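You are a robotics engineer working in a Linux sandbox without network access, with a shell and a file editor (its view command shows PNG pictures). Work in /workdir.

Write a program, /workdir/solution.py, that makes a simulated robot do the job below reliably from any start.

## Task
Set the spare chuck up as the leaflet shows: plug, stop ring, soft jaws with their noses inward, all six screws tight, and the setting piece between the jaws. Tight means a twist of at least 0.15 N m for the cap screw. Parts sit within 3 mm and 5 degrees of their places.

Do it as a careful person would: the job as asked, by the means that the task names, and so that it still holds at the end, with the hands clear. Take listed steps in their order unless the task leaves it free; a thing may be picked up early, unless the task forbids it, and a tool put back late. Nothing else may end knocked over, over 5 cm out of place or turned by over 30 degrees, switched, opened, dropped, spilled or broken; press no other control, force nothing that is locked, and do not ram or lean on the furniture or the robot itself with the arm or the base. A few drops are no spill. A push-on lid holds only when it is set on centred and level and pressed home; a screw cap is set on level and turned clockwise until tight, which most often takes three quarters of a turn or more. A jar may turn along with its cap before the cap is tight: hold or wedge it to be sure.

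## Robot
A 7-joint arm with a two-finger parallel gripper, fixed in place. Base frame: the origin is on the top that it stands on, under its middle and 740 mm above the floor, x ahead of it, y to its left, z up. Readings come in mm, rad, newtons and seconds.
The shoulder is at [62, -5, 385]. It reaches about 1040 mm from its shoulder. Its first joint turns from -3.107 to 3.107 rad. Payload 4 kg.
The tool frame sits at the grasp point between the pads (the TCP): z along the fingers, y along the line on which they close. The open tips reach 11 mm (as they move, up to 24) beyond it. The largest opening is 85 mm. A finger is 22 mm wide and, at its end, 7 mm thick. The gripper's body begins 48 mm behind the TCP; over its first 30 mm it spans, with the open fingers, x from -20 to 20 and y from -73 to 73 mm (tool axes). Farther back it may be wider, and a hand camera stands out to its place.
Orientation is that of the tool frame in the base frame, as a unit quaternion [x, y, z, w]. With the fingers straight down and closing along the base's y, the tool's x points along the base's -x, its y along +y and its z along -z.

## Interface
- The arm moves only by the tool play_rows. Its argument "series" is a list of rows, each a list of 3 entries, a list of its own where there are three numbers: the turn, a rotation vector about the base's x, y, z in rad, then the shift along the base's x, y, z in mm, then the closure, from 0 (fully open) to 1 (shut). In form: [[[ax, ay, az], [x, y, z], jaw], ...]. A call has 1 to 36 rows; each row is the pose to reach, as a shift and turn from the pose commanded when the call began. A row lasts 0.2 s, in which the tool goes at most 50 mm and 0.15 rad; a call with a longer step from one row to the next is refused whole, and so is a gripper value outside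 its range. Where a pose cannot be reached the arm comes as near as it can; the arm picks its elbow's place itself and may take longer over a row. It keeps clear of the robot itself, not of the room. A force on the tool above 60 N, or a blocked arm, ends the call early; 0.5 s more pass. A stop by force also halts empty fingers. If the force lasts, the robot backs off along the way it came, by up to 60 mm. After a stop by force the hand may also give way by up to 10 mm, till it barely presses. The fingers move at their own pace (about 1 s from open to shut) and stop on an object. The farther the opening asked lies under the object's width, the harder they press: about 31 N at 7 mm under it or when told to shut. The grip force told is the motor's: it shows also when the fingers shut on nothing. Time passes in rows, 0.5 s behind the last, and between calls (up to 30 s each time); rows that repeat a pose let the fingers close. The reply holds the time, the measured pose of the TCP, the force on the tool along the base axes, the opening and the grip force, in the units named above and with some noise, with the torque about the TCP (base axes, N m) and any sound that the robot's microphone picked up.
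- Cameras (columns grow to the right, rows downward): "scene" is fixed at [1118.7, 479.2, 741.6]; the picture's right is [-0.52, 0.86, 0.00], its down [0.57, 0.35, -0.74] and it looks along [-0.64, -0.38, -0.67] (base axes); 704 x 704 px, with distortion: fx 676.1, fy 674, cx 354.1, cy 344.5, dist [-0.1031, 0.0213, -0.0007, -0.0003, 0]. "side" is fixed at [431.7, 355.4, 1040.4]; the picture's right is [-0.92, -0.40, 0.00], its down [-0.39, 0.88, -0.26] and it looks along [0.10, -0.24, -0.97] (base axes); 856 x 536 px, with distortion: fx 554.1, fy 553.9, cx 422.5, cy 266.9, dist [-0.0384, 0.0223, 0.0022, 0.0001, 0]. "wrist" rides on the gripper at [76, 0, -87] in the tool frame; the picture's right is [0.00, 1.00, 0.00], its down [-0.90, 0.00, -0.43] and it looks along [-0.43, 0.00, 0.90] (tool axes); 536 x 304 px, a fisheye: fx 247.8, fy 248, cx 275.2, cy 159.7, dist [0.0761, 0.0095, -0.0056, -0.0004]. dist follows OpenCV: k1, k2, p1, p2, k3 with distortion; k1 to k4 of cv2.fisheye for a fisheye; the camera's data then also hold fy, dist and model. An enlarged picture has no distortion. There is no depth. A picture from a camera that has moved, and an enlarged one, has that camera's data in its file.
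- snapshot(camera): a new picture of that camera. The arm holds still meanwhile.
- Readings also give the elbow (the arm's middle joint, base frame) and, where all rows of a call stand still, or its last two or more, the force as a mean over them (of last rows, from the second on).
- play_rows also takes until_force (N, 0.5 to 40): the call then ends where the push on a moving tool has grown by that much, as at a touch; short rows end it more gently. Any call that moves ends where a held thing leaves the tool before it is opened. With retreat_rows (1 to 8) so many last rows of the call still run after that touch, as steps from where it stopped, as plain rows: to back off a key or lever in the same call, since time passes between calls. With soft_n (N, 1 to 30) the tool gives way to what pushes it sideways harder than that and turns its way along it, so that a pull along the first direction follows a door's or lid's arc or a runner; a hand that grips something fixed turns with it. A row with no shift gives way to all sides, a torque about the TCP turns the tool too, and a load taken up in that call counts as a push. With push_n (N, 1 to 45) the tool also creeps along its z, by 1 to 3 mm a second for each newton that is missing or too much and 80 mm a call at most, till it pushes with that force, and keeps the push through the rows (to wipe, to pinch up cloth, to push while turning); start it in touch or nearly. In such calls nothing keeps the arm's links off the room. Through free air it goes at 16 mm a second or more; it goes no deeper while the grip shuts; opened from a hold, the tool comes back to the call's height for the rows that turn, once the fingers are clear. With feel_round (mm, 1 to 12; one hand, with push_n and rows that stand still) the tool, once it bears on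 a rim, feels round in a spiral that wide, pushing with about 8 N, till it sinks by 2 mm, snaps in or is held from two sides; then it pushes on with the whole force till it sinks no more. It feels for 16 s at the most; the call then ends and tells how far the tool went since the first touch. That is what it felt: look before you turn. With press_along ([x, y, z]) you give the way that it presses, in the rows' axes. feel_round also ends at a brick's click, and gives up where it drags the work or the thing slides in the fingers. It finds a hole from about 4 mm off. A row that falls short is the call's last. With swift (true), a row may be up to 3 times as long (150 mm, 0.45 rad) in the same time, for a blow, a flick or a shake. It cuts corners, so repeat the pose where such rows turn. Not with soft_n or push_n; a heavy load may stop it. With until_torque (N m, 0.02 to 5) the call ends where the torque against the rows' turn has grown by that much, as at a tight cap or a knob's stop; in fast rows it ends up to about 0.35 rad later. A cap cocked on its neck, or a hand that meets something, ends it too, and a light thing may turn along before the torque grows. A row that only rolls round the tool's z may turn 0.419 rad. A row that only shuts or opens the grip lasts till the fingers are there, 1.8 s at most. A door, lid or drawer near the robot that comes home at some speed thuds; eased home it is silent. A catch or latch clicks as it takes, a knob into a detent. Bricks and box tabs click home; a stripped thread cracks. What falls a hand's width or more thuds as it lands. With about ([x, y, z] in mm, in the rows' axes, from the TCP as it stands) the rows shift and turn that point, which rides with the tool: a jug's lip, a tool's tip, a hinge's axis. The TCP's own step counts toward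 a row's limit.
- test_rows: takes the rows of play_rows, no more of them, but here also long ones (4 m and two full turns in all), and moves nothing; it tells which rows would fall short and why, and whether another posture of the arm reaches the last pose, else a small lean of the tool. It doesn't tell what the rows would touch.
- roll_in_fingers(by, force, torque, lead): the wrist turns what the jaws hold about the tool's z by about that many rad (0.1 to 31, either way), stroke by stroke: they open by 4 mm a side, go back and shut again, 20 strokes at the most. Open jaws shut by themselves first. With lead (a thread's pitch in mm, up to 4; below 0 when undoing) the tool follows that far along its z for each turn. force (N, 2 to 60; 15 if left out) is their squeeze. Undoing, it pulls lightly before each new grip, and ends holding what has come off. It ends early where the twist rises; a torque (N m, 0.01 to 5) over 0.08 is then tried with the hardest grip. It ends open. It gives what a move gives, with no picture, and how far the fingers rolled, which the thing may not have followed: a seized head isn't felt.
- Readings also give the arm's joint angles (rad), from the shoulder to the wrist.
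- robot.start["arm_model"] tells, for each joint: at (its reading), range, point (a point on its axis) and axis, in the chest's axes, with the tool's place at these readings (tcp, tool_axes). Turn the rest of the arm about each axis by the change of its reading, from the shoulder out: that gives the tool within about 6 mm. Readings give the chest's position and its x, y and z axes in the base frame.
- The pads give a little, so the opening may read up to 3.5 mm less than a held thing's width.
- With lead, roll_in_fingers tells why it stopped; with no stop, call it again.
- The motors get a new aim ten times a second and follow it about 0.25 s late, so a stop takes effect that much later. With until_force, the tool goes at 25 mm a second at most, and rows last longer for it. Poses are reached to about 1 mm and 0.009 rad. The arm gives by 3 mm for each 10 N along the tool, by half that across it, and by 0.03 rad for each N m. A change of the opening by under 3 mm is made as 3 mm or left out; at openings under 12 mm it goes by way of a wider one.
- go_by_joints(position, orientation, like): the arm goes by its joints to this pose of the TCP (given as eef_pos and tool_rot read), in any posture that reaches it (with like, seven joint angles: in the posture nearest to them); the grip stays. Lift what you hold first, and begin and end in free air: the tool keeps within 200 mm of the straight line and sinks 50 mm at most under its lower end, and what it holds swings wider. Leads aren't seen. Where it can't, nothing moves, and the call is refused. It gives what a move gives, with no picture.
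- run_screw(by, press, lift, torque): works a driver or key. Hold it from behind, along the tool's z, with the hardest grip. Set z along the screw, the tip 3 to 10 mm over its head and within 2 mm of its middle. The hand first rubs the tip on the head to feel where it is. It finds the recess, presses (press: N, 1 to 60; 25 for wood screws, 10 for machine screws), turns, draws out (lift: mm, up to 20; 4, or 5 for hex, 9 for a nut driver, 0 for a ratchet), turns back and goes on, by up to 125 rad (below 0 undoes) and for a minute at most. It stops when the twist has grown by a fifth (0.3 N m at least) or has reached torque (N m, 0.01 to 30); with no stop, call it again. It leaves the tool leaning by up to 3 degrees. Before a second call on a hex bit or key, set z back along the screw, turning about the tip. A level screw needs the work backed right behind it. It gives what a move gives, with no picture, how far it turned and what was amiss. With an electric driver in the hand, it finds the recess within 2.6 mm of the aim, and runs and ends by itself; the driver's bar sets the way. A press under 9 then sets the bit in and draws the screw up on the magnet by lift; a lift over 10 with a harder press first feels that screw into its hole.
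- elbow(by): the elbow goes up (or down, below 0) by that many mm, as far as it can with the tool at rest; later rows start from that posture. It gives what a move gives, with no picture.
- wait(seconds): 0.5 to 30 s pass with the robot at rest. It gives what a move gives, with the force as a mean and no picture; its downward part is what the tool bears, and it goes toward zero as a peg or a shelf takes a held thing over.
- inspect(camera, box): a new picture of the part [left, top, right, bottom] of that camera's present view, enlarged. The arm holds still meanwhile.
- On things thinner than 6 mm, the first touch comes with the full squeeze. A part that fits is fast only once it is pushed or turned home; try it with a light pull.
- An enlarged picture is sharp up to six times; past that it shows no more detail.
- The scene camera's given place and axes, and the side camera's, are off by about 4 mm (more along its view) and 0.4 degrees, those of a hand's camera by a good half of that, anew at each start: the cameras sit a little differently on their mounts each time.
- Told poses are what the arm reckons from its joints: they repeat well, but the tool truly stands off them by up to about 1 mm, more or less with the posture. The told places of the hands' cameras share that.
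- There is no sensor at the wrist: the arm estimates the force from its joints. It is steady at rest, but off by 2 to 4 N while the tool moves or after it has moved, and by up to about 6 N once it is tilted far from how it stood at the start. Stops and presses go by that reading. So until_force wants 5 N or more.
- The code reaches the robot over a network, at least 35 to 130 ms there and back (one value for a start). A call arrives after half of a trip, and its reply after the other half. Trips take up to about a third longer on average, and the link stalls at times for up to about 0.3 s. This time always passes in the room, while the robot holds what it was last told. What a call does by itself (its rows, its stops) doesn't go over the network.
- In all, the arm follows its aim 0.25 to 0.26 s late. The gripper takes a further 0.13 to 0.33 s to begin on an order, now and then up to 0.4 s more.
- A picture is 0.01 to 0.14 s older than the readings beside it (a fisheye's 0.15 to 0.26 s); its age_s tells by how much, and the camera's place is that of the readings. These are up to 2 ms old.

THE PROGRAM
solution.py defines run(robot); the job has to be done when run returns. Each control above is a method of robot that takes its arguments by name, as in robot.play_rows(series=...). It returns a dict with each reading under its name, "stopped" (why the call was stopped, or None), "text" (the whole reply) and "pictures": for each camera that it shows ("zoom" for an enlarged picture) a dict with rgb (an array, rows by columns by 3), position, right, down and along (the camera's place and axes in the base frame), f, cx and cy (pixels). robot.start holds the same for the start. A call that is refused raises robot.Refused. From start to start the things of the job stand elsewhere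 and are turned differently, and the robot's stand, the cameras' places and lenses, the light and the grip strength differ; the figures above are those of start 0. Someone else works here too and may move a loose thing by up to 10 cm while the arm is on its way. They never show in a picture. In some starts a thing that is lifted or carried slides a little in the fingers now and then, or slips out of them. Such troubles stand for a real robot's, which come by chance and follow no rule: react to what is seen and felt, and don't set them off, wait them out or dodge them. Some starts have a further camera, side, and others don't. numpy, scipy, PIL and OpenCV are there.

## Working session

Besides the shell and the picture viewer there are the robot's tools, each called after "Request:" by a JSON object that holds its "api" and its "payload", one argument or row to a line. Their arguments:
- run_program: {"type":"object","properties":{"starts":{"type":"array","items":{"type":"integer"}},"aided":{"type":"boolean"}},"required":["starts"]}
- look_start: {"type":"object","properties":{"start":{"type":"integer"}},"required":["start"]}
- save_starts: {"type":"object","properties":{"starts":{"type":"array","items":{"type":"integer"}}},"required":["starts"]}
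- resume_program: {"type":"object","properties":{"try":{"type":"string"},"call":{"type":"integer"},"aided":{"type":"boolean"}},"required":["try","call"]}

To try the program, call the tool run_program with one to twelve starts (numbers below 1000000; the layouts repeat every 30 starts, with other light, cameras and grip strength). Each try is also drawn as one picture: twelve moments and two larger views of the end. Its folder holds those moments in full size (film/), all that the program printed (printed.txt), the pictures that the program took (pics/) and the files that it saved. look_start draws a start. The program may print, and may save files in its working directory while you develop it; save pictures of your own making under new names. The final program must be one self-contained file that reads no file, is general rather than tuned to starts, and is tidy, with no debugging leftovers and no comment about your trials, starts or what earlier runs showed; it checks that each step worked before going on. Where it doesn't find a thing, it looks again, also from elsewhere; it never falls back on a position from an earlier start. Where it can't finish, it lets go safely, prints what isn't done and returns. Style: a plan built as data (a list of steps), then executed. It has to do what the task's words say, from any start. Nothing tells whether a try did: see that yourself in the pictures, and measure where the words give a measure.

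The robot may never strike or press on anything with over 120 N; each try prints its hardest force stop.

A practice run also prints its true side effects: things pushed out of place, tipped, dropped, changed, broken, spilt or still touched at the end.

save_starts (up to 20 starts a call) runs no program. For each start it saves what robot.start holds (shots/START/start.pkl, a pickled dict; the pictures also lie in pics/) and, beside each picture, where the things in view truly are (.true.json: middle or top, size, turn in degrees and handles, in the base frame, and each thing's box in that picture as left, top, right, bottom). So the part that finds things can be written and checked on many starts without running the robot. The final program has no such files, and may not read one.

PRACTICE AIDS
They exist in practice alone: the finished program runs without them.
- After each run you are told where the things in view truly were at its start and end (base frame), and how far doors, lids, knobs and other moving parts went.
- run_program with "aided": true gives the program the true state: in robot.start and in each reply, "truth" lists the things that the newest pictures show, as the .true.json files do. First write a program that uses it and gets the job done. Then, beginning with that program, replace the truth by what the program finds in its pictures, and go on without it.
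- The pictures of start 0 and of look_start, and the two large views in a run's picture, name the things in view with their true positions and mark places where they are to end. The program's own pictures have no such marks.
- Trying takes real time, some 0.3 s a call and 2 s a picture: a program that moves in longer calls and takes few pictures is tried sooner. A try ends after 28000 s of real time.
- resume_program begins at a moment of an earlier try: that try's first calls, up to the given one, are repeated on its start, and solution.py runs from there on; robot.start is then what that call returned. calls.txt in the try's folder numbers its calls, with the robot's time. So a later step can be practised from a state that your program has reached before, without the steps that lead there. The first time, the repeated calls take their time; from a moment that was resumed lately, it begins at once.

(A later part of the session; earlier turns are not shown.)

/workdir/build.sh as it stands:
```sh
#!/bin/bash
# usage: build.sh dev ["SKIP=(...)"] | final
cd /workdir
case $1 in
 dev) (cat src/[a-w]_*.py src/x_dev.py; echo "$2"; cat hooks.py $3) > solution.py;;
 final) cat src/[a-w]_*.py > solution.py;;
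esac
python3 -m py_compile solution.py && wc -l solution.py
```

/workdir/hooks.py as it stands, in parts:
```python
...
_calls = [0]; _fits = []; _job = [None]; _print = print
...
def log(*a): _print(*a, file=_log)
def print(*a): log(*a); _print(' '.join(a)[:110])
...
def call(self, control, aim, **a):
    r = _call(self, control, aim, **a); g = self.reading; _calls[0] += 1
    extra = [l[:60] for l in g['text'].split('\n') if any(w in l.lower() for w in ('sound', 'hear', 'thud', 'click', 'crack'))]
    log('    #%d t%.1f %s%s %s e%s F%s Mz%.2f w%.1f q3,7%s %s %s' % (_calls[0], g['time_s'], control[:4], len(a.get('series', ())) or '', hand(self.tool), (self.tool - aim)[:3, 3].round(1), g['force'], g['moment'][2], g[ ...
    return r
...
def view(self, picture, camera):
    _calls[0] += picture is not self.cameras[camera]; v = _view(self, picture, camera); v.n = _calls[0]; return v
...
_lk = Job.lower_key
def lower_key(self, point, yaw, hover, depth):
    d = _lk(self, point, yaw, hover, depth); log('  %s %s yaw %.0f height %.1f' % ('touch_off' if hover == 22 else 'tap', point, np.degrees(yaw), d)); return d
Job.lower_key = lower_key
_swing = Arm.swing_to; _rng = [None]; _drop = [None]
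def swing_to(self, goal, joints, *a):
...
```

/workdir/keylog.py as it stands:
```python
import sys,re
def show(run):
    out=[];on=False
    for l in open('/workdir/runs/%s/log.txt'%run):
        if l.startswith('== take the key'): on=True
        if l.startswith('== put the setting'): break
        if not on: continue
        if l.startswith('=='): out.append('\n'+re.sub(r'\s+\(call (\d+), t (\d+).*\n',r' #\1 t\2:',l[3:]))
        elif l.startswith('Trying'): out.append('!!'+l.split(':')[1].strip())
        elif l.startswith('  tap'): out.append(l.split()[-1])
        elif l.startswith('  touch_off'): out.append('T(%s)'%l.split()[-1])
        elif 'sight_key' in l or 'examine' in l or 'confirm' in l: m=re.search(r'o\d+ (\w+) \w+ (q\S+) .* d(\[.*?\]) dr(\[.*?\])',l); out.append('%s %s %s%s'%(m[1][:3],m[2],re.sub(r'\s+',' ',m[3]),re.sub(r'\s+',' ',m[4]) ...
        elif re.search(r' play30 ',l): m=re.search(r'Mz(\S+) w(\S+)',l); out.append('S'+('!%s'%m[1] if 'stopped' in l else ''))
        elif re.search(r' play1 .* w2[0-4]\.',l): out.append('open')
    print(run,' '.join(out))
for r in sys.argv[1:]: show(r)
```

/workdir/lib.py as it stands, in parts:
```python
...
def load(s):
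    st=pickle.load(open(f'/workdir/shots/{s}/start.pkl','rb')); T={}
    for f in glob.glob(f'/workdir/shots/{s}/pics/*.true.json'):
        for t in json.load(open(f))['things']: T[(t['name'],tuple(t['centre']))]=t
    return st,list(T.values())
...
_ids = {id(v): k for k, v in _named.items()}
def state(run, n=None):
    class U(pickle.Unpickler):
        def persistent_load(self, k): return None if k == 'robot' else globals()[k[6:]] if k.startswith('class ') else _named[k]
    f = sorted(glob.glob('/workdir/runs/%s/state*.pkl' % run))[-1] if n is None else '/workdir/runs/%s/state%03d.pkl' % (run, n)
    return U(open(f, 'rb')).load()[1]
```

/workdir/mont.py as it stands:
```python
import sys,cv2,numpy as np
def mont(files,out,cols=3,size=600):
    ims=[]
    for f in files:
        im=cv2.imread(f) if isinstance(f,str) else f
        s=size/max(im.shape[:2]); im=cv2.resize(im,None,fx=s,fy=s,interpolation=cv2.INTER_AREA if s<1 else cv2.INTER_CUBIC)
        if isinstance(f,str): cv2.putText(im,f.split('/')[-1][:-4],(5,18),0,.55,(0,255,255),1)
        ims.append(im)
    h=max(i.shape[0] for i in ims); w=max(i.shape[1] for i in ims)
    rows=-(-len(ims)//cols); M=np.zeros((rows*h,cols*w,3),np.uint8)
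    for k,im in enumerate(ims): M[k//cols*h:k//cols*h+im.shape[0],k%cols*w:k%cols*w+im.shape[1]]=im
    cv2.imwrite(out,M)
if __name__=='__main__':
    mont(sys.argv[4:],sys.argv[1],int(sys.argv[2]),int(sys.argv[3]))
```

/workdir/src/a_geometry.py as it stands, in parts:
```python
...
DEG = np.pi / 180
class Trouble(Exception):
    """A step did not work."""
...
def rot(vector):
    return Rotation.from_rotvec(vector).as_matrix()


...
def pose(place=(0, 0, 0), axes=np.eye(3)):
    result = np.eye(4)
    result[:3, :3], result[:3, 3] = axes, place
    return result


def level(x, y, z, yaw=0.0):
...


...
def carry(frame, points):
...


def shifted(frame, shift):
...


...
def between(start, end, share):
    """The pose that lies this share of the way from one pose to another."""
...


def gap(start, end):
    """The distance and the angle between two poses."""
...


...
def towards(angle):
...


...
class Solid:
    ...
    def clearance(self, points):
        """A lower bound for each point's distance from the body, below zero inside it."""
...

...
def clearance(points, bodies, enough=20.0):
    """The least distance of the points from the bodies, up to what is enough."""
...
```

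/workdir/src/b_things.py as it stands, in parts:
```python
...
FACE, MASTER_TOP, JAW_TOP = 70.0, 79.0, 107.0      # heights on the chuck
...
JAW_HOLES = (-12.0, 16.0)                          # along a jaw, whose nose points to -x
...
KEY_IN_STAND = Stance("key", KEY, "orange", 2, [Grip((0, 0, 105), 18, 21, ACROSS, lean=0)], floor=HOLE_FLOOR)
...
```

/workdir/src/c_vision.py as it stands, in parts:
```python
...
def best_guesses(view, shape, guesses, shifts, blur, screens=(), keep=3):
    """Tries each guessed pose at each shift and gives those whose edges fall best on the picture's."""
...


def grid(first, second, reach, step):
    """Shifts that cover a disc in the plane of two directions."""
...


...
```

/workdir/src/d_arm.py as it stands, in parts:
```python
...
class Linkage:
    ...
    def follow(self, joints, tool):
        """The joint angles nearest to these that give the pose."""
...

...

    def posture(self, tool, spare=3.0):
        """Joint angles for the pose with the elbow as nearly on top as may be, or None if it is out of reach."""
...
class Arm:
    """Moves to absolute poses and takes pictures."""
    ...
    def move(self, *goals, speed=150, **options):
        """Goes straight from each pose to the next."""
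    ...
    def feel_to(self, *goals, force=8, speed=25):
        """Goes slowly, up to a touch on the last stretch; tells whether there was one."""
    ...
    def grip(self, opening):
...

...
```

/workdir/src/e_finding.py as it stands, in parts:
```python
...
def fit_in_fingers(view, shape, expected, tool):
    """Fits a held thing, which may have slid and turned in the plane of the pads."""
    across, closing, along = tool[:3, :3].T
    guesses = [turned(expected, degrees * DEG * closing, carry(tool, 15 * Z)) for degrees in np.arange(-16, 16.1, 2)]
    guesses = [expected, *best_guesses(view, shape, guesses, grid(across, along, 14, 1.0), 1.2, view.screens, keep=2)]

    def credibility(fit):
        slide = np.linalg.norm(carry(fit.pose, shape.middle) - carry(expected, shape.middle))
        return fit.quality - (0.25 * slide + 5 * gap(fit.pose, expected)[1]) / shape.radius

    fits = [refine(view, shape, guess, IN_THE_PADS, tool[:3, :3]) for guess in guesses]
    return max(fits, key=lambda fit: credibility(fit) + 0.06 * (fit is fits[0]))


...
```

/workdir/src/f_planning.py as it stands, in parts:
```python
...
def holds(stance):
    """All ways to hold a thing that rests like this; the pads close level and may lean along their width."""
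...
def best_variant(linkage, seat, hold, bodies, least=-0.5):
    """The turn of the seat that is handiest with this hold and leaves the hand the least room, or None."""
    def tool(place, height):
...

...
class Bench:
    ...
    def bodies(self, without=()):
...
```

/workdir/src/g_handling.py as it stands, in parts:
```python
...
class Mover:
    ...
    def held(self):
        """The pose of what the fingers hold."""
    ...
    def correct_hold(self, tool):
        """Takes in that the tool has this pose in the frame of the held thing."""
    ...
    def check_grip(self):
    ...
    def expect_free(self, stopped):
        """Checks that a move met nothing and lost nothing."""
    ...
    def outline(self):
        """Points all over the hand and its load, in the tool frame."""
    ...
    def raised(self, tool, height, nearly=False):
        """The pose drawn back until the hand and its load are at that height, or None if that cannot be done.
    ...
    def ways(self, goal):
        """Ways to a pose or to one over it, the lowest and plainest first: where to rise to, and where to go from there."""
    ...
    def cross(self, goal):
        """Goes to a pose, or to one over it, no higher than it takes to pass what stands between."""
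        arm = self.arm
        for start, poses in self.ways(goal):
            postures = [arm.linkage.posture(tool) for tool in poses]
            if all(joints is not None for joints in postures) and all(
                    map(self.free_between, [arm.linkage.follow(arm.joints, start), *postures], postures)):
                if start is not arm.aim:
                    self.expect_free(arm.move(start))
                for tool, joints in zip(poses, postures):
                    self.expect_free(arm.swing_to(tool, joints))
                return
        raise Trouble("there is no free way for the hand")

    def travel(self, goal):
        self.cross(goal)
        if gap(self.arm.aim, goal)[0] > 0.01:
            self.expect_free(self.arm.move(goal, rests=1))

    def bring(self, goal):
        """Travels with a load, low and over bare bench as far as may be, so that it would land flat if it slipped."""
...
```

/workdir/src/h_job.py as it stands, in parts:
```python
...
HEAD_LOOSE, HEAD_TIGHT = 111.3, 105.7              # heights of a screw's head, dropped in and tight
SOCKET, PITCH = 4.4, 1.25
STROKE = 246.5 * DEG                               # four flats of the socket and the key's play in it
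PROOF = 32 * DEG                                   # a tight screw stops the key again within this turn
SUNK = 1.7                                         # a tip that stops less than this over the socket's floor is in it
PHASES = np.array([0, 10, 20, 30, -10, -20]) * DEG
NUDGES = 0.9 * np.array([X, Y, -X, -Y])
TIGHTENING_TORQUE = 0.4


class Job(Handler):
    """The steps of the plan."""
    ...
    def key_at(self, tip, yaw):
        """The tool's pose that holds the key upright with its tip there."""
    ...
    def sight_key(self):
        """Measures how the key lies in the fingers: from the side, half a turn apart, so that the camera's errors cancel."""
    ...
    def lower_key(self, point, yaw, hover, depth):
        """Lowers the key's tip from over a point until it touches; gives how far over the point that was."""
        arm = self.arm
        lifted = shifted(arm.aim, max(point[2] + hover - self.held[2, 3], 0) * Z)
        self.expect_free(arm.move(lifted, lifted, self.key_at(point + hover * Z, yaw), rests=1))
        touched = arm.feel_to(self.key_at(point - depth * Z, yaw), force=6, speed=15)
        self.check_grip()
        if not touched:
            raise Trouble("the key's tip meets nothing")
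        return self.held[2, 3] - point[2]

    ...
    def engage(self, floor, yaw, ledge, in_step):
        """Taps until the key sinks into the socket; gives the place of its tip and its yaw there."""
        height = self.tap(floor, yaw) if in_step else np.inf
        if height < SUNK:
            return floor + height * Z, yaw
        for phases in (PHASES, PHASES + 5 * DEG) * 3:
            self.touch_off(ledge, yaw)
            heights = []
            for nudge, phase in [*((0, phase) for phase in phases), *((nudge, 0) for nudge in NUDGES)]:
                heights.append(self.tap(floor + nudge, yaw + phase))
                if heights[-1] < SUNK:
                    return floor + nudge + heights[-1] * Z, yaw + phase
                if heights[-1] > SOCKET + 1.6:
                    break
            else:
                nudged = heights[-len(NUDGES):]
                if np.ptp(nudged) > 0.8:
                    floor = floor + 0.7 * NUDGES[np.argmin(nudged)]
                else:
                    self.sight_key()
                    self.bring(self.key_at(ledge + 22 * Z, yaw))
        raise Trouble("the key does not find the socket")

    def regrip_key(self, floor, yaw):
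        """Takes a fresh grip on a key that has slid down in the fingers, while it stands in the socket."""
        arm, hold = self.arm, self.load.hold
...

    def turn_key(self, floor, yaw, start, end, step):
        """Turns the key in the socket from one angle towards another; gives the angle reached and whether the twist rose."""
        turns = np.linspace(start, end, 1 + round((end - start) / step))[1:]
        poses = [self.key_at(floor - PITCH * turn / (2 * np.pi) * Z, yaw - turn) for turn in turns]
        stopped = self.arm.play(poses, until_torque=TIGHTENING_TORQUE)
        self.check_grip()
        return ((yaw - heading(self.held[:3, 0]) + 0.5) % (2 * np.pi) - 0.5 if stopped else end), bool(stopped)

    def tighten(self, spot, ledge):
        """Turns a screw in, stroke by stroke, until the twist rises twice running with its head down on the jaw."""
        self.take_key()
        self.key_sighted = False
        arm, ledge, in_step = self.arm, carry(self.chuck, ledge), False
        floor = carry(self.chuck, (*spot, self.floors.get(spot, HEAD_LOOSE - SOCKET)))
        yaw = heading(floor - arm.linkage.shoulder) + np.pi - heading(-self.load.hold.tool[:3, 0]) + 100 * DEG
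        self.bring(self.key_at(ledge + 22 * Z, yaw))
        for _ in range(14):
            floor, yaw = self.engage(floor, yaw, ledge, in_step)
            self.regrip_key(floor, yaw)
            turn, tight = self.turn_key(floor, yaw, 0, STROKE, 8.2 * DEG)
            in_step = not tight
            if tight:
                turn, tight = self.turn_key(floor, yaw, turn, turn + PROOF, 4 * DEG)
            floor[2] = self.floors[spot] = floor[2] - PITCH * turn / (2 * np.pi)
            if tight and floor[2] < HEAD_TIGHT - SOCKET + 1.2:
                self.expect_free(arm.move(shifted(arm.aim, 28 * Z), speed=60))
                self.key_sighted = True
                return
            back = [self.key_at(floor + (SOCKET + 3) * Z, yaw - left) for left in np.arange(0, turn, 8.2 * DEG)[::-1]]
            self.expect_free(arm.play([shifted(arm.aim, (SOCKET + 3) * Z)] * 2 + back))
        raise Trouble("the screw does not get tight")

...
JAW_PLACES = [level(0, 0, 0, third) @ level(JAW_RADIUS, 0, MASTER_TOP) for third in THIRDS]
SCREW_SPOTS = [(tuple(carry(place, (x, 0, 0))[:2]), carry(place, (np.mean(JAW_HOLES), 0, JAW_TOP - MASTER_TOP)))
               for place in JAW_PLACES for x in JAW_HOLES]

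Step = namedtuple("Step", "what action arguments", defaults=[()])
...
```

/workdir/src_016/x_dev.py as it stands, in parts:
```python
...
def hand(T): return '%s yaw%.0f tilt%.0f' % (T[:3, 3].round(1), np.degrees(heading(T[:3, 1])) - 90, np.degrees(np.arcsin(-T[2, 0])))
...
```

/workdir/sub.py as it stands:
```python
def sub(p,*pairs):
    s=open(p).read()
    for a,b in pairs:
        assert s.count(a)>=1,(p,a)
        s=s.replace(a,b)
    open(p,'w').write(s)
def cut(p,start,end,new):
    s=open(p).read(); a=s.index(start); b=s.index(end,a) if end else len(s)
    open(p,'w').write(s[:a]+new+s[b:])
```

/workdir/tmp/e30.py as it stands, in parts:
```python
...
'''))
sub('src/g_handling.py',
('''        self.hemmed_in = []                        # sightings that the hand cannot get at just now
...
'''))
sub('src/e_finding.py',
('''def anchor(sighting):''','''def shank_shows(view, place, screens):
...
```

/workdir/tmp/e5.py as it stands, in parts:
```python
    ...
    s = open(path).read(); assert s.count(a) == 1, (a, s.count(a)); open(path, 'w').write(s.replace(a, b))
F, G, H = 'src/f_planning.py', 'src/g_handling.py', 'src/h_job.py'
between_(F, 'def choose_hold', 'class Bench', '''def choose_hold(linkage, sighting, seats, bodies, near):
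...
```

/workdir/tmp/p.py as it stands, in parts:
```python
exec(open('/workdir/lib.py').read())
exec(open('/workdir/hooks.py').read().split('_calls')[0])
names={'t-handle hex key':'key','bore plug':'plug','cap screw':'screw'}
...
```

```bash
cd /workdir; grep -v "^    #" runs/023_start0/log.txt | sed -E 's/ +/ /g; s/ at \[[^]]*\] rv\[[^]]*\]//' | cut -c1-140
```

```text
== take the key (call 231, t 384, wall 451)
 plan KEY_IN_STAND w18 [319.8 -50.3 131.3] yaw-180 tilt0 -> KEY_IN_STAND [320. -50. 6.] drop0 cpu0.0
 o001 examine KEY q0.89 d[-0.34 0.03 -0. ] dr[-0. -0. -0.1] 
 plan KEY_IN_STAND w18 [319.5 -50.2 131.3] yaw-180 tilt-0 -> KEY_IN_STAND [320. -50. 6.] drop0 cpu0.0
 o002 sight_key KEY q0.85 d[-0.27 0.02 -2.96] dr[ 0.3 -0.4 -0.2] 
 o003 sight_key KEY q0.88 d[ 1.25 0.04 -3.07] dr[-0.2 0.3 -0.3] 
 touch_off [571.99 19.6 106.87] yaw 102 height 3.2
 tap [559.87 12.6 106.8 ] yaw 102 height 3.3
 tap [559.87 12.6 106.8 ] yaw 112 height 3.4
 tap [559.87 12.6 106.8 ] yaw 122 height 3.2
 tap [559.87 12.6 106.8 ] yaw 132 height -0.5
--- relax 0
grip force 31.1
 d 3 sunk 0.0 [-1.4, -0.9, 4.9] [0.43 0.15] 30.8
 d 6 sunk -0.1 [-2.8, -1.2, 10.3] [ 0.63 -0.05] 30.6
 d 9 sunk -0.1 [-3.3, -0.7, 15.7] [ 0.73 -0.15] 30.5
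 d 12 sunk 0.0 [-3.0, -1.4, 19.7] [1.43 0.65] 30.8
 d 15 sunk 0.5 [-3.1, -1.4, 23.9] [2.73 0.15] 30.6
 d 18 sunk 0.3 [-3.2, -2.0, 26.6] [ 4.23 -0.15] 30.4
 d 21 sunk 1.1 [-2.8, -2.7, 30.5] [ 5.23 -1.25] 30.7
 tap [559.87 12.6 106.27] yaw 132 height 5.0
tap after 5.000847791542299
 o004 sight_key KEY q0.80 d[ 1.14 -0.03 -2.15] dr[-0.2 2.4 0.1] 
 o005 sight_key KEY q0.84 d[ 2.43 -0. -2.32] dr[0.3 1.9 0.1] 
 touch_off [571.99 19.6 106.87] yaw 132 height 2.0
 tap [559.87 12.6 106.27] yaw 132 height -0.0
--- relax 16
grip force 19.4
 d 3 sunk -0.0 [-0.3, -1.2, 6.4] [0.52 0.2 ] 19.0
 d 6 sunk -0.2 [-1.3, -1.2, 12.1] [0.92 0.5 ] 19.4
 d 9 sunk -0.0 [-1.0, -1.0, 15.7] [ 1.92 -0.1 ] 19.5
 d 12 sunk 0.1 [-0.7, -1.2, 18.8] [ 2.22 -0.3 ] 19.2
 d 15 sunk 0.8 [-1.0, -2.5, 22.1] [ 3.92 -0.7 ] 19.2
 d 18 sunk 3.5 [-1.1, -3.3, 22.6] [ 4.22 -1.5 ] 19.9
 d 21 sunk 17.4 [-0.9, -1.6, 5.6] [0.92 0.1 ] 5.0
 tap [559.87 12.6 106.27] yaw 132 height -0.0
tap after -0.00019195320703602192
 o006 sight_key KEY q0.80 d[-0.27 -0.01 -2.16] dr[-0.4 1. 0. ] 
 o007 sight_key KEY q0.83 d[ 0.77 0.01 -2.22] dr[ 0.4 0.6 -0. ] 
 touch_off [571.99 19.6 106.87] yaw 132 height 1.9
 tap [559.87 12.6 106.27] yaw 132 height 0.2
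--- relax 16.8
grip force 3.1
 d 3 sunk 1.2 [-0.4, -1.5, 2.2] [ 1.23 -0.12] 2.9
 d 6 sunk 3.7 [-0.4, -1.1, 2.3] [ 0.93 -0.52] 2.6
 d 9 sunk 8.1 [-0.8, -0.4, 2.4] [ 0.13 -0.22] 2.3
 tap [559.87 12.6 106.47] yaw 132 height 0.1
tap after 0.10099599232277967
 o008 sight_key KEY q0.87 d[ 0.91 -0.02 -1.88] dr[-0.4 -1.5 0.3] 
 o009 sight_key KEY q0.85 d[ 2.23 0.03 -1.86] dr[ 0.4 -2.1 -0.2] 
 touch_off [571.99 19.6 106.87] yaw 132 height 1.8
 tap [559.87 12.6 106.47] yaw 132 height -0.2
 touch_off [571.99 19.6 106.87] yaw 132 height -0.2
 touch_off [519.94 34.6 69.99] yaw 132 height 0.2
face 0.1782163026242074
The chuck is set up.
wall 676.4420161247253 cpu 4.689710525
```

```bash
cd /workdir && cat > tmp/nf.py <<'EOF'
exec(open('/workdir/lib.py').read())
job=state('022_start1',835); arm=job.arm
print(job.load.stance.name,_ids[id(job.load.stance)],hand(arm.aim),arm.joints.round(2))
seat=job.key_seat._replace(turns=24)
place=best_variant(arm.linkage,seat,job.load.hold,job.bench.bodies())
goal=shifted(place,(seat.entry+13)*Z)@job.load.hold.tool
print('goal',hand(goal),goal[:3,2],arm.linkage.posture(goal))
k=0
for start,poses in job.ways(goal):
    ps=[arm.linkage.posture(t) for t in poses]
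    ok=all(j is not None for j in ps)
    k+=1
    if len(poses)==1 or k%6==0: print(start[:3,3].round(),[p[:3,3].round() for p in poses],ok and list(map(job.free_between,[arm.linkage.follow(arm.joints,start),*ps],ps)))
for h in (0,52,70,100,128,150,180,230,290,350): print(h, job.raised(arm.aim,h) is not None, job.raised(goal,h) is not None)
pts=carry(goal,job.outline()); print(pts[:,2].min(), [ (i,round(clearance(pts,[b]),1)) for i,b in enumerate(job.bench.bodies()) if clearance(pts,[b])<20])
EOF
python3 tmp/nf.py
```

```text
key TOPPLED10 [744.1 -43.3  59.8] yaw-87 tilt-30 [-0.28  1.49 -0.02  0.37 -0.48  1.48  2.  ]
goal [317.4 -60.3 160.1] yaw75 tilt57 [ 0.21  0.81 -0.54] [-1.02  0.92 -0.    2.12 -0.76  1.07 -0.08]
[744. -43.  60.] [array([317., -60., 160.])] [False]
[744. -43.  72.] [array([317., -60., 160.])] [False]
[744. -43.  90.] [array([317., -60., 177.])] [False]
[744. -43. 120.] [array([317., -60., 207.])] [False]
[744. -43. 148.] [array([317., -60., 235.])] [False]
[744. -43. 170.] [array([317., -60., 257.])] [False]
[744. -43. 200.] [array([317., -60., 287.])] [False]
[649. -37. 250.] [array([317., -60., 337.])] [True]
[619. -35. 310.] [array([317., -60., 397.])] [True]
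[589. -34. 370.] [array([317., -60., 457.])] [True]
[744. -43.  60.] [array([520.,  50., 280.]), array([317., -60., 160.])] [False, True]
[744. -43.  72.] [array([520.,  50., 280.]), array([317., -60., 160.])] [True, True]
[744. -43.  90.] [array([520.,  50., 280.]), array([317., -60., 177.])] [True, True]
[744. -43. 120.] [array([520.,  50., 280.]), array([317., -60., 207.])] [True, True]
[744. -43. 148.] [array([520.,  50., 280.]), array([317., -60., 235.])] [True, True]
[744. -43. 170.] [array([520.,  50., 280.]), array([317., -60., 257.])] [True, True]
[744. -43. 200.] [array([520.,  50., 280.]), array([317., -60., 287.])] [True, True]
[649. -37. 250.] [array([520.,  50., 280.]), array([317., -60., 337.])] [True, True]
[619. -35. 310.] [array([520.,  50., 280.]), array([317., -60., 397.])] [True, True]
[589. -34. 370.] [array([520.,  50., 280.]), array([317., -60., 457.])] [True, True]
[744. -43.  60.] [array([317., -60., 160.])] [False]
[744. -43.  72.] [array([317., -60., 160.])] [False]
[744. -43.  90.] [array([317., -60., 177.])] [False]
[744. -43. 120.] [array([317., -60., 207.])] [False]
[744. -43. 148.] [array([317., -60., 235.])] [False]
[744. -43. 170.] [array([317., -60., 257.])] [False]
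[744. -43. 200.] [array([317., -60., 287.])] [False]
[744. -43. 250.] [array([317., -60., 337.])] [False]
[744. -43. 310.] [array([317., -60., 397.])] [False]
[744. -43. 370.] [array([317., -60., 457.])] [False]
[744. -43.  60.] [array([520.,  50., 280.]), array([317., -60., 160.])] [False, True]
[744. -43.  72.] [array([520.,  50., 280.]), array([317., -60., 160.])] [True, True]
[744. -43.  90.] [array([520.,  50., 280.]), array([317., -60., 177.])] [True, True]
[744. -43. 120.] [array([520.,  50., 280.]), array([317., -60., 207.])] [True, True]
[744. -43. 148.] [array([520.,  50., 280.]), array([317., -60., 235.])] [True, True]
[744. -43. 170.] [array([520.,  50., 280.]), array([317., -60., 257.])] [True, True]
[744. -43. 200.] [array([520.,  50., 280.]), array([317., -60., 287.])] [True, True]
[744. -43. 250.] [array([520.,  50., 280.]), array([317., -60., 337.])] [True, True]
[744. -43. 310.] [array([520.,  50., 280.]), array([317., -60., 397.])] [True, True]
[744. -43. 370.] [array([520.,  50., 280.]), array([317., -60., 457.])] [True, True]
0 True True
52 True True
70 True True
100 True True
128 True True
150 True True
180 True True
230 True True
290 True True
350 True True
52.99955565204941 [(12, np.float64(13.0))]
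```

```bash
cd /workdir && cat > tmp/e31.py <<'EOF'
from sub import sub,cut
sub('src/g_handling.py',
('''        """Goes to a pose, or to one over it, no higher than it takes to pass what stands between."""''',
 '''        """Goes to a pose, or to one over it, no higher than it takes to pass what stands between; tells whether it could."""'''),
('''                    self.expect_free(arm.swing_to(tool, joints))
                return
        raise Trouble("there is no free way for the hand")

    def travel(self, goal):
        self.cross(goal)
''','''                    self.expect_free(arm.swing_to(tool, joints))
                return True
        return False

    def travel(self, goal):
        if not self.cross(goal):
            raise Trouble("there is no free way for the hand")
'''))
sub('src/h_job.py',
('''TIGHTENING_TORQUE = 0.4
''','''TIGHTENING_TORQUE = 0.4
SLACK = 5 * DEG                                    # a turn back that stays within the key's play in the socket
LIGHT_GRIP = 10                                    # under this force, in N, the fingers can slide along the key's handle
'''),
('''        lifted = shifted(arm.aim, max(point[2] + hover - self.held[2, 3], 0) * Z)
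        self.expect_free(arm.move(lifted, lifted, self.key_at(point + hover * Z, yaw), rests=1))
''','''        lifted = shifted(arm.aim, max(point[2] + hover - self.held[2, 3], 0) * Z)
        self.expect_free(arm.move(lifted, lifted, self.key_at(point + hover * Z, yaw), rests=1))
'''),
)
cut('src/h_job.py','    def lower_key(self','    def turn_key(self','''    def lower_key(self, point, yaw, passing, hover, depth):
        """Brings the key's tip over a point at a passing height and lowers it; gives how far over the point it touches."""
        arm = self.arm
        lifted, over = shifted(arm.aim, max(passing - self.held[2, 3], 0) * Z), self.key_at((*point[:2], passing), yaw)
        self.expect_free(arm.move(lifted, lifted, over, self.key_at(point + hover * Z, yaw), rests=1))
        touched = arm.feel_to(self.key_at(point - depth * Z, yaw), force=6, speed=15)
        self.check_grip()
        if not touched:
            raise Trouble("the key's tip meets nothing")
        return self.held[2, 3] - point[2]

    def touch_off(self, ledge, yaw):
        """Measures how far the key stands out of the fingers, by a touch on the chuck's face."""
        further = self.lower_key(ledge, yaw, PASSING_HEIGHT, 22, 12)
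        self.correct_hold(level(0, 0, further) @ self.load.hold.tool)
        self.expect_free(self.arm.move(self.key_at((*ledge[:2], HEAD_LOOSE + 6), yaw)))
        if further > 20:
            raise Trouble("the key has shifted in the fingers")

    def tap(self, floor, yaw):
        """Lowers the key into a socket with its floor there; gives how far over that the tip was stopped."""
        passing = max(floor[2] + SOCKET, JAW_TOP) + 3
        return self.lower_key(floor, yaw, passing, passing - floor[2], 5)

    def engage(self, floor, yaw, ledge, in_step):
        """Taps until the key sinks into the socket; gives the place of its tip and its yaw there."""
        height = self.tap(floor, yaw) if in_step else np.inf
        if height < SUNK:
            return floor + height * Z, yaw
        for phases in (PHASES, PHASES + 5 * DEG) * 3:
            self.touch_off(ledge, yaw)
            heights = []
            for nudge, phase in [*((0, phase) for phase in phases), *((nudge, 0) for nudge in NUDGES)]:
                heights.append(self.tap(floor + nudge, yaw + phase))
                if heights[-1] < SUNK:
                    return floor + nudge + heights[-1] * Z, yaw + phase
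                if heights[-1] > SOCKET + 1.6:
                    break
            else:
                nudged = heights[-len(NUDGES):]
                if np.ptp(nudged) > 0.8:
                    floor = floor + 0.7 * NUDGES[np.argmin(nudged)]
                else:
                    self.sight_key()
                    self.bring(self.key_at((*ledge[:2], PASSING_HEIGHT), yaw))
        raise Trouble("the key does not find the socket")

    def regrip_key(self, floor, yaw):
        """If the key has slid or turned in the fingers, they ease off and move back along it as it stands in the socket."""
        arm, hold = self.arm, self.load.hold
        slid, lean = hold.tool[2, 3] - holds(KEY_IN_STAND)[0].tool[2, 3], np.arcsin(hold.tool[2, 0])
        if slid < 5 and abs(lean) < 4 * DEG:
            return
        for squeeze in (1.6, 1.2, 0.8):
            arm.grip(hold.width - squeeze)
            if arm.reading["gripper_force"] < LIGHT_GRIP:
                self.correct_hold(level(0, 0, -slid) @ hold.tool @ pose(axes=rot(lean * Y)))
                arm.move(self.key_at(floor, yaw), speed=25, rests=2)
                arm.grip(0)
                self.correct_hold(level(0, 0, (arm.tool - arm.aim)[2, 3]) @ self.load.hold.tool)
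                break
            arm.grip(0)
        self.check_grip()

''')
sub('src/h_job.py',
('''STROKE = 246.5''','''PASSING_HEIGHT = 130.0                             # of the key's tip, as it crosses the screws
STROKE = 246.5'''),
('''        self.bring(self.key_at(ledge + 22 * Z, yaw))
        for _ in range(14):
            floor, yaw = self.engage(floor, yaw, ledge, in_step)
            self.regrip_key(floor, yaw)
''','''        self.bring(self.key_at((*ledge[:2], PASSING_HEIGHT), yaw))
        for stroke in range(14):
            floor, yaw = self.engage(floor, yaw, ledge, in_step)
            if stroke > 3 and floor[2] > JAW_TOP - 1.2:
                break
            self.regrip_key(floor, yaw)
'''),
('''            if tight and floor[2] < HEAD_TIGHT - SOCKET + 1.2:
                self.expect_free(arm.move(shifted(arm.aim, 28 * Z), speed=60))
''','''            self.expect_free(arm.move(self.key_at(floor, yaw - turn + SLACK)) if tight else None)
            if tight and floor[2] < HEAD_TIGHT - SOCKET + 1.2:
                self.expect_free(arm.move(shifted(arm.aim, 28 * Z), speed=60))
'''),
('''SCREW_SPOTS = [(tuple(carry(place, (x, 0, 0))[:2]), carry(place, (np.mean(JAW_HOLES), 0, JAW_TOP - MASTER_TOP)))
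               for place in JAW_PLACES for x in JAW_HOLES]
''','''SCREW_SPOTS = [(tuple(carry(place, (x, 0, 0))[:2]), 44 * towards(third + np.pi / 3) + FACE * Z)
               for place, third in zip(JAW_PLACES, THIRDS) for x in JAW_HOLES]
'''))
sub('hooks.py',('def lower_key(self, point, yaw, hover, depth):','def lower_key(self, point, yaw, passing, hover, depth):'),('_lk(self, point, yaw, hover, depth)','_lk(self, point, yaw, passing, hover, depth)'))
EOF
PYTHONPATH=$PYTHONPATH:/workdir python3 tmp/e31.py && ./build.sh dev && python3 - <<'EOF'
exec(open('/workdir/lib.py').read())
for h in holds(KEY_IN_STAND):
    t=h.tool@pose(axes=rot(0.1*Y)); lean=np.arcsin(t[2,0]); print(lean, gap(t@pose(axes=rot(lean*Y)),h.tool), gap(t@pose(axes=rot(-lean*Y)),h.tool))
EOF
```

```text
2059 solution.py
0.1 (np.float64(0.0), np.float64(0.20000000000000004)) (np.float64(0.0), np.float64(0.0))
0.1 (np.float64(0.0), np.float64(0.20000000000000004)) (np.float64(0.0), np.float64(1.2368982251722672e-32))
```

```bash
cd /workdir && cat > tmp/e32.py <<'EOF'
from sub import sub,cut
sub('src/h_job.py',
('rot(lean * Y)','rot(-lean * Y)'),
('''        lifted, over = shifted(arm.aim, max(passing - self.held[2, 3], 0) * Z), self.key_at((*point[:2], passing), yaw)
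''','''        passing = max(passing, self.held[2, 3])
        lifted, over = shifted(arm.aim, (passing - self.held[2, 3]) * Z), self.key_at((*point[:2], passing), yaw)
'''),
('''        """Brings the key's tip over a point at a passing height and lowers it; gives how far over the point it touches."""''',
'''        """Brings the key's tip over a point, at least at a passing height, and gives how far over the point it touches."""'''),
('''        self.correct_hold(level(0, 0, further) @ self.load.hold.tool)
        self.expect_free(self.arm.move(self.key_at((*ledge[:2], HEAD_LOOSE + 6), yaw)))
        if further > 20:
            raise Trouble("the key has shifted in the fingers")
''','''        self.expect_free(self.arm.move(shifted(self.arm.aim, (PASSING_HEIGHT - FACE) * Z)))
        if further > 14:
            raise Trouble("the key has shifted in the fingers")
        self.correct_hold(level(0, 0, further) @ self.load.hold.tool)
'''),
('''            self.expect_free(arm.move(self.key_at(floor, yaw - turn + SLACK)) if tight else None)
            if tight and floor[2] < HEAD_TIGHT - SOCKET + 1.2:
                self.expect_free(arm.move(shifted(arm.aim, 28 * Z), speed=60))
''','''            if tight:
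                self.expect_free(arm.move(self.key_at(floor, yaw - turn + SLACK), rests=1))
            if tight and floor[2] < HEAD_TIGHT - SOCKET + 1.2:
                self.expect_free(arm.move(shifted(arm.aim, 28 * Z), speed=60))
'''))
sub('src/e_finding.py',
('''    guesses = [expected, *best_guesses(view, shape, guesses, grid(across, along, 14, 1.0), 1.2, view.screens, keep=2)]''',
'''    slides = grid(across, along, max(14, shape.radius / 3), 1.0)
    guesses = [expected, *best_guesses(view, shape, guesses, slides, 1.2, view.screens, keep=2)]'''))
EOF
PYTHONPATH=$PYTHONPATH:/workdir python3 tmp/e32.py && sed -i "s/elif re.search(r' play1 .\* w2\[0-4\]\\\\.',l): out.append('open')/elif l.startswith('  regrip'): out.append('R(%s)'%l[9:].strip())/" keylog.py && cat >> tmp/h1.txt <<'EOF'
_rg = Job.regrip_key
def regrip_key(self, floor, yaw):
    h = self.load.hold.tool; n = _calls[0]; _rg(self, floor, yaw)
    if _calls[0] > n: log('  regrip %dcalls z%.1f>%.1f lean%.1f>%.1f' % (_calls[0] - n, h[2, 3], self.load.hold.tool[2, 3], np.degrees(h[2, 0]), np.degrees(self.load.hold.tool[2, 0])))
Job.regrip_key = regrip_key
EOF
python3 - <<'EOF'
s=open('/workdir/hooks.py').read()
s=s.replace("_swing = Arm.swing_to;",open('/workdir/tmp/h1.txt').read()+"_swing = Arm.swing_to;")
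s=s.replace("""g['grip_width'], self.joints""","""g['grip_width'], g['gripper_force'], self.joints""").replace("w%.1f q3,7%s","w%.1f g%.0f q3,7%s")
open('/workdir/hooks.py','w').write(s)
EOF
grep -n regrip keylog.py; grep "take the key" runs/022_start{1,3,6,13}/log.txt; ./build.sh dev "RESUME=('022_start3',232)"
```

```text
14:        elif l.startswith('  regrip'): out.append('R(%s)'%l[9:].strip())
runs/022_start1/log.txt:== take the key  (call 334, t 591, wall 698)
runs/022_start3/log.txt:== take the key  (call 232, t 383, wall 414)
runs/022_start6/log.txt:== take the key  (call 315, t 560, wall 806)
runs/022_start13/log.txt:== take the key  (call 269, t 440, wall 499)
2067 solution.py
```

Request:
{"api": "resume_program", "payload": {
  "try": "022_start3",
  "call": 232
}}

```text
start 3: the program ran to its end; ended at 2049 s after 731 calls; force stops 0; side effects: none; picture: runs/024_start3/film.png
truly, at the start (base frame, mm): bore plug middle [208.0, -250.0, 15.0], turned 175.0 degrees; stop ring middle [175.0, -19.0, 8.0], turned 30.0 degrees; setting piece middle [840.0, -76.0, 20.0], turned 154.0 degrees; soft jaw middle [283.0, -213.0, 14.0], turned 179.0 degrees; soft jaw middle [366.0, -248.0, 14.0], turned 18.0 degrees; soft jaw middle [322.0, 7.0, 14.0], turned -150.0 degrees; cap screw middle [663.0, -233.0, 23.0], turned 180.0 degrees; cap screw middle [695.0, -233.0, 23.0], turned 180.0 degrees; cap screw middle [727.0, -233.0, 23.0], turned 180.0 degrees; cap screw middle [663.0, -197.0, 23.0], turned 180.0 degrees; cap screw middle [695.0, -197.0, 23.0], turned 180.0 degrees; cap screw middle [727.0, -197.0, 23.0], turned 180.0 degrees
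truly, at the end (base frame, mm): bore plug middle [480.0, -90.0, 69.0], turned -168.0 degrees; stop ring middle [480.0, -90.0, 78.0], turned 6.0 degrees; setting piece middle [840.0, -76.0, 20.0], turned 154.0 degrees; soft jaw middle [480.0, -32.0, 93.0], turned 90.0 degrees; soft jaw middle [530.0, -119.0, 93.0], turned -30.0 degrees; soft jaw middle [430.0, -119.0, 93.0], turned -150.0 degrees; cap screw middle [520.0, -113.0, 89.0], turned 10.0 degrees; cap screw middle [480.0, -44.0, 89.0], turned 29.0 degrees; cap screw middle [440.0, -113.0, 93.0], turned -162.0 degrees; cap screw middle [544.0, -127.0, 89.0], turned 14.0 degrees; cap screw middle [480.0, -16.0, 89.0], turned 14.0 degrees; cap screw middle [416.0, -127.0, 95.0], turned -165.0 degrees; t-handle hex key middle [462.0, 38.0, 68.0], turned -92.0 degrees; chuck grease box middle [30.0, 270.0, 28.0], turned 4.0 degrees; leaflet middle [519.0, 162.0, 133.0], turned -4.0 degrees
Trying to tighten screw 5: the screw does not get tight.
Trying to tighten screw 5: the key slipped out of the fingers.
Trying to tighten screw 5: no key was found that the hand can take.
Trying to tighten screw 5: no key was found that the hand can take.
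Trying to tighten screw 5: no key was found that the hand can take.
Trying to tighten screw 5: no key was found that the hand can take.
Trying to tighten screw 5: no key was found that the hand can take.
Trying to tighten screw 5: no key was found that the hand can take.
Trying to tighten screw 5: no key was found that the hand can take.
Trying to tighten screw 5: no key was found that the hand can take.
Not done: tighten screw 5; tighten screw 6; put the key back in its stand; put the setting piece between the j
```

```bash
cd /workdir; python3 keylog.py 024_start3 | cut -c1-1400 | head -9; grep -B22 "key slipped" runs/024_start3/log.txt | sed -E 's/ +/ /g; s/q3,7\[[^]]*\]//' | cut -c1-150
```

```text
024_start3 
take the key #232 t383: exa q0.87 [-0.07 -0.94 -0. ][ 0. -0. 0.1] sig q0.77 [ 1.51 0.01 -2.77][ 0.4 0. -0.2] sig q0.78 [-1.67 -0.02 -2.35][-0.1 -0.5 -0. ] 
tighten screw 1 #245 t410: T(7.7) -0.3 R(5calls z113.5>110.3 lean0.2>0.0) S 6.0 T(5.1) 1.0 R(5calls z115.4>110.7 lean0.0>0.0) S 0.1 S -0.0 S 0.3 S 0.1 S 0.1 S -0.1 S!0.13 
tighten screw 2 #299 t587: T(0.4) 3.0 -0.6 S 5.0 T(4.3) 0.6 R(5calls z115.4>109.5 lean0.0>0.0) S 0.1 S 0.1 S 0.2 S -0.0 S 0.2 S 6.1 T(6.3) -0.3 R(5calls z115.8>111.2 lean0.0>0.0) S!0.22 
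tighten screw 3 #361 t767: T(-0.1) 2.8 -0.6 S 7.5 T(2.4) 5.1 5.1 4.9 4.8 5.1 5.0 4.8 5.1 4.9 4.9 sig q0.82 [-4.13 0.06 -1.34][ 0.2 11.8 -0.3] sig q0.79 [-4.99 -0.02 -1.29][-0.4 11.3 0.1] T(1.9) 3.8 4.1 3.9 3.8 0.5 R(5calls z112.2>109.9 lean-11.5>-0.0) S 1.8 T(0.2) 0.2 S 0.3 S -0.1 S 1.3 S -1.5 S!0.24 
tighten screw 4 #451 t997: T(0.2) 2.3 2.8 2.8 2.6 -0.2 S 0.1 S -0.1 S 0.2 S 7.1 T(3.2) 4.4 4.5 4.6 4.5 4.5 4.5 4.6 4.4 4.6 -0.0 R(5calls z113.4>109.0 lean-0.0>-0.0) S 5.3 T(4.8) 0.2 R(5calls z113.9>110.9 lean-0.0>-0.0) S 4.7 T(3.4) 0.6 R(5calls z114.3>108.3 lean-0.0>-0.0) S!-0.04 
tighten screw 5 #541 t1215: T(5.6) 0.4 R(5calls z113.9>113.3 lean-0.0>-0.0) S 3.2 T(-0.1) 3.3 2.0 2.3 2.7 1.9 2.7 0.3 S 0.9 S 1.3 S 1.9 T(-0.1) 1.6 !!the screw does not get tight. 
tighten screw 5 #590 t1345: sig q0.87 [12.62 0.03 -1.11][ 0.1 -13.3 0.2] sig q0.78 [12.53 -0.06 -0.62][ 0.2 -14.1 0. ] T(2.1) 1.3 !!the key slipped out of the fingers. 
tighten screw 5 #609 t1390: !!no key was found that the hand can take. 
== tighten screw 5 (call 590, t 1345, wall 1004)
 #591 t1346.2 play1 [442.2 -98.3 241.7] yaw-97 tilt0 e[-0.1 0.6 0.7] F[0.8, 1.6, -0.1] Mz0.12 w18.0 g42  
 #592 t1348.1 go_b [ 448.4 -101. 240.6] yaw-122 tilt0 e[-0.3 0. -0.4] F[1.1, 0.6, -0.8] Mz-0.04 w18.0 g42  
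 #593 t1349.1 play2 [ 448.5 -101. 237.6] yaw-122 tilt0 e[-0.2 0. -0.3] F[1.7, 0.4, 1.2] Mz0.05 w18.0 g42  
 o006 sight_key KEY q0.87 at [ 439.71 -114.7 127.29] rv[-6.7 12.4 57.4] d[12.62 0.03 -1.11] dr[ 0.1 -13.3 0.2] 
 #595 t1359.3 go_b [ 433. -126.5 237.6] yaw58 tilt0 e[ 0.4 0.1 -0.3] F[1.4, 3.1, -0.6] Mz0.06 w18.0 g42  
 #596 t1360.4 wait [ 433. -126.5 237.7] yaw58 tilt0 e[ 0.4 0.1 -0.2] F[1.3, 3.1, -0.7] Mz0.06 w18.0 g42  
 o007 sight_key KEY q0.78 at [ 442.42 -112.63 127.03] rv[ 15.3 7.9 -121.2] d[12.53 -0.06 -0.62] dr[ 0.2 -14.1 0. ] 
 #598 t1373.1 go_b [ 478.6 -145.3 241.3] yaw-97 tilt-14 e[ 0.5 -0.1 0.1] F[-1.0, 2.6, 2.6] Mz0.11 w18.0 g42  
 #599 t1374.9 play6 [ 478. -145.8 203.2] yaw-97 tilt-14 e[-0.1 -0.6 -0. ] F[1.4, 1.6, 3.1] Mz0.12 w18.0 g42  
 #600 t1377.5 play12 [ 477.7 -145.2 183.3] yaw-97 tilt-14 e[-0.4 0. 14.1] F[0.7, 0.3, 3.3] Mz0.13 w18.0 g42  stopped in row 10: the force on the tool 
 touch_off [ 479.46 -134.93 69.97] yaw 83 height 2.1
 #601 t1378.5 play2 [ 477.7 -145.4 243.4] yaw-97 tilt-14 e[-0.4 -0.2 0.1] F[1.6, 0.7, 0.2] Mz0.11 w18.0 g42  
 #602 t1380.3 play6 [ 437.3 -124.3 227.1] yaw-97 tilt-14 e[-1. -0.2 0. ] F[1.3, 1.1, 0.4] Mz0.12 w18.0 g42  
 #603 t1381.9 play5 [ 438.3 -124.3 221. ] yaw-97 tilt-14 e[ 0. -0.2 6.3] F[0.9, 1.0, 1.2] Mz0.18 w18.0 g42  stopped in row 5: the force on the tool ch
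 tap [ 439.65 -113.86 106.35] yaw 83 height 1.3
 #604 t1383.4 play1 [ 438.5 -124.4 220.9] yaw-97 tilt-14 e[ 0.2 -0.3 -0.1] F[1.2, 0.8, 0.9] Mz0.18 w18.0 g16  
 #605 t1384.4 play1 [ 438.6 -124.4 220.9] yaw-97 tilt-14 e[ 0.3 -0.3 -0.1] F[1.3, 0.8, 0.7] Mz0.17 w18.0 g42  
 #606 t1386.0 play1 [ 438.5 -124.5 220.9] yaw-97 tilt-14 e[ 0.2 -0.4 -0.1] F[1.3, 0.6, 0.6] Mz0.18 w16.8 g0  
 #607 t1387.6 play5 [ 438.9 -124. 216.5] yaw-97 tilt-0 e[0.6 0.1 0.5] F[1.2, 1.0, 0.9] Mz0.07 w16.8 g0  
 #608 t1389.0 play1 [ 438.9 -124. 216.4] yaw-97 tilt-0 e[0.6 0.1 0.4] F[1.1, 0.9, 0.9] Mz0.06 w0.0 g34  
 #609 t1390.2 play1 [ 438.9 -124. 216.4] yaw-97 tilt-0 e[0.6 0.1 0.4] F[1.3, 0.8, 1.0] Mz0.06 w24.8 g0  
Trying to tighten screw 5: the key slipped out of the fingers.
```

```bash
cd /workdir && grep -B5 "  regrip" runs/024_start3/log.txt | grep -v "^--" | sed -E 's/ +/ /g; s/q3,7\[[^]]*\]//; s/t[0-9.]+ //; s/yaw[-0-9]+ //' | awk '/regrip/{print; next} {printf "%s %s %s | ", $2, $(NF-1), $NF} /play[2-9]/{printf "<%s> ", $0}' | cut -c1-260; grep -A3 "relax 16" runs/023_start0/log.txt | sed -E 's/ +/ /g; s/q3,7\[[^]]*\]//' | cut -c1-150
```

```text
play1 w18.0 g35 | play1 w18.0 g42 | play1 w18.0 g2 | play4 w17.6 g13 | < #256 play4 [ 519.4 -114.7 216.9] tilt0 e[ 0.2 -0.4 2. ] F[0.9, 3.2, 5.4] Mz0.00 w17.6 g13  > play1 w17.6 g42 |  regrip 5calls z113.5>110.3 lean0.2>0.0
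play1 w18.0 g16 | play1 w18.0 g42 | play1 w18.0 g3 | play4 w18.0 g13 | < #270 play4 [ 519.7 -114.5 217.5] tilt0 e[ 0.5 -0.2 2.5] F[0.8, 1.2, 7.1] Mz0.02 w18.0 g13  > play1 w17.6 g42 |  regrip 5calls z115.4>110.7 lean0.0>0.0
play1 w18.0 g16 | play1 w18.0 g42 | play1 w18.0 g3 | play4 w17.6 g3 | < #322 play4 [ 543.9 -128.5 215.7] tilt0 e[ 0.4 -0.2 1.4] F[-0.7, 1.7, 5.7] Mz0.13 w17.6 g3  > play1 w17.6 g38 |  regrip 5calls z115.4>109.5 lean0.0>0.0
play1 w18.0 g16 | play1 w18.0 g42 | play1 w18.0 g4 | play4 w18.0 g13 | < #356 play4 [ 544. -129. 212.1] tilt0 e[ 0.5 -0.7 2.9] F[0.1, 1.4, 7.1] Mz0.08 w18.0 g13  > play1 w18.0 g41 |  regrip 5calls z115.8>111.2 lean0.0>0.0
play1 w18.0 g16 | play1 w18.0 g42 | play1 w18.0 g3 | play5 w18.0 g4 | < #421 play5 [477.8 -30.9 215.9] tilt0 e[ 0.5 -0.9 1.6] F[2.9, 0.7, 5.1] Mz0.13 w18.0 g4  > play1 w18.0 g38 |  regrip 5calls z112.2>109.9 lean-11.5>-0.0
play1 w18.0 g16 | play1 w18.0 g42 | play1 w18.0 g3 | play4 w21.2 g1 | < #508 play4 [480.6 -2.9 212.5] tilt-0 e[ 0.3 -0.1 0.7] F[-0.1, 1.3, 1.5] Mz0.07 w21.2 g1  > play1 w18.0 g40 |  regrip 5calls z113.4>109.0 lean-0.0>-0.0
play1 w18.0 g16 | play1 w18.0 g42 | play1 w18.0 g3 | play4 w18.0 g13 | < #522 play4 [481.3 -2.2 213.8] tilt-0 e[1. 0.6 2.7] F[1.1, 0.9, 8.8] Mz0.15 w18.0 g13  > play1 w18.0 g42 |  regrip 5calls z113.9>110.9 lean-0.0>-0.0
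play1 w18.0 g15 | play1 w18.0 g42 | play1 w18.0 g4 | play4 w18.0 g42 | < #536 play4 [480.9 -2.6 214.1] tilt-0 e[0.6 0.2 3.3] F[0.3, 2.5, 8.4] Mz0.10 w18.0 g42  > play1 pose is |  regrip 5calls z114.3>108.3 lean-0.0>-0.0
play1 w18.0 g16 | play1 w18.0 g42 | play1 w18.0 g2 | play4 w18.0 g42 | < #551 play4 [442.1 -98.3 220.6] tilt-0 e[0.7 0.6 5. ] F[-0.3, 2.4, 10.4] Mz0.14 w18.0 g42  > play1 w18.0 g42 |  regrip 5calls z113.9>113.3 lean-0.0>-0.0
--- relax 16
 #282 t480.2 play1 [560.2 12.6 230.7] yaw-49 tilt2 e[0.2 0.2 0. ] F[0.9, -1.2, 0.9] Mz-0.08 w18.1  
grip force 19.4
 #283 t481.6 play4 [560.5 12.6 230.7] yaw-49 tilt2 e[0.5 0.2 3. ] F[-0.3, -1.2, 6.4] Mz-0.06 w18.1  
--
--- relax 16.8
 #306 t527.8 play1 [560.1 12.8 213.1] yaw-49 tilt3 e[ 0.3 0.2 -0.1] F[-0.7, -0.8, -0.5] Mz-0.04 w17.8  
grip force 3.1
 #307 t529.0 play3 [561. 12.5 212. ] yaw-49 tilt3 e[ 1.2 -0.1 1.8] F[-0.4, -1.5, 2.2] Mz-0.05 w17.8  
```

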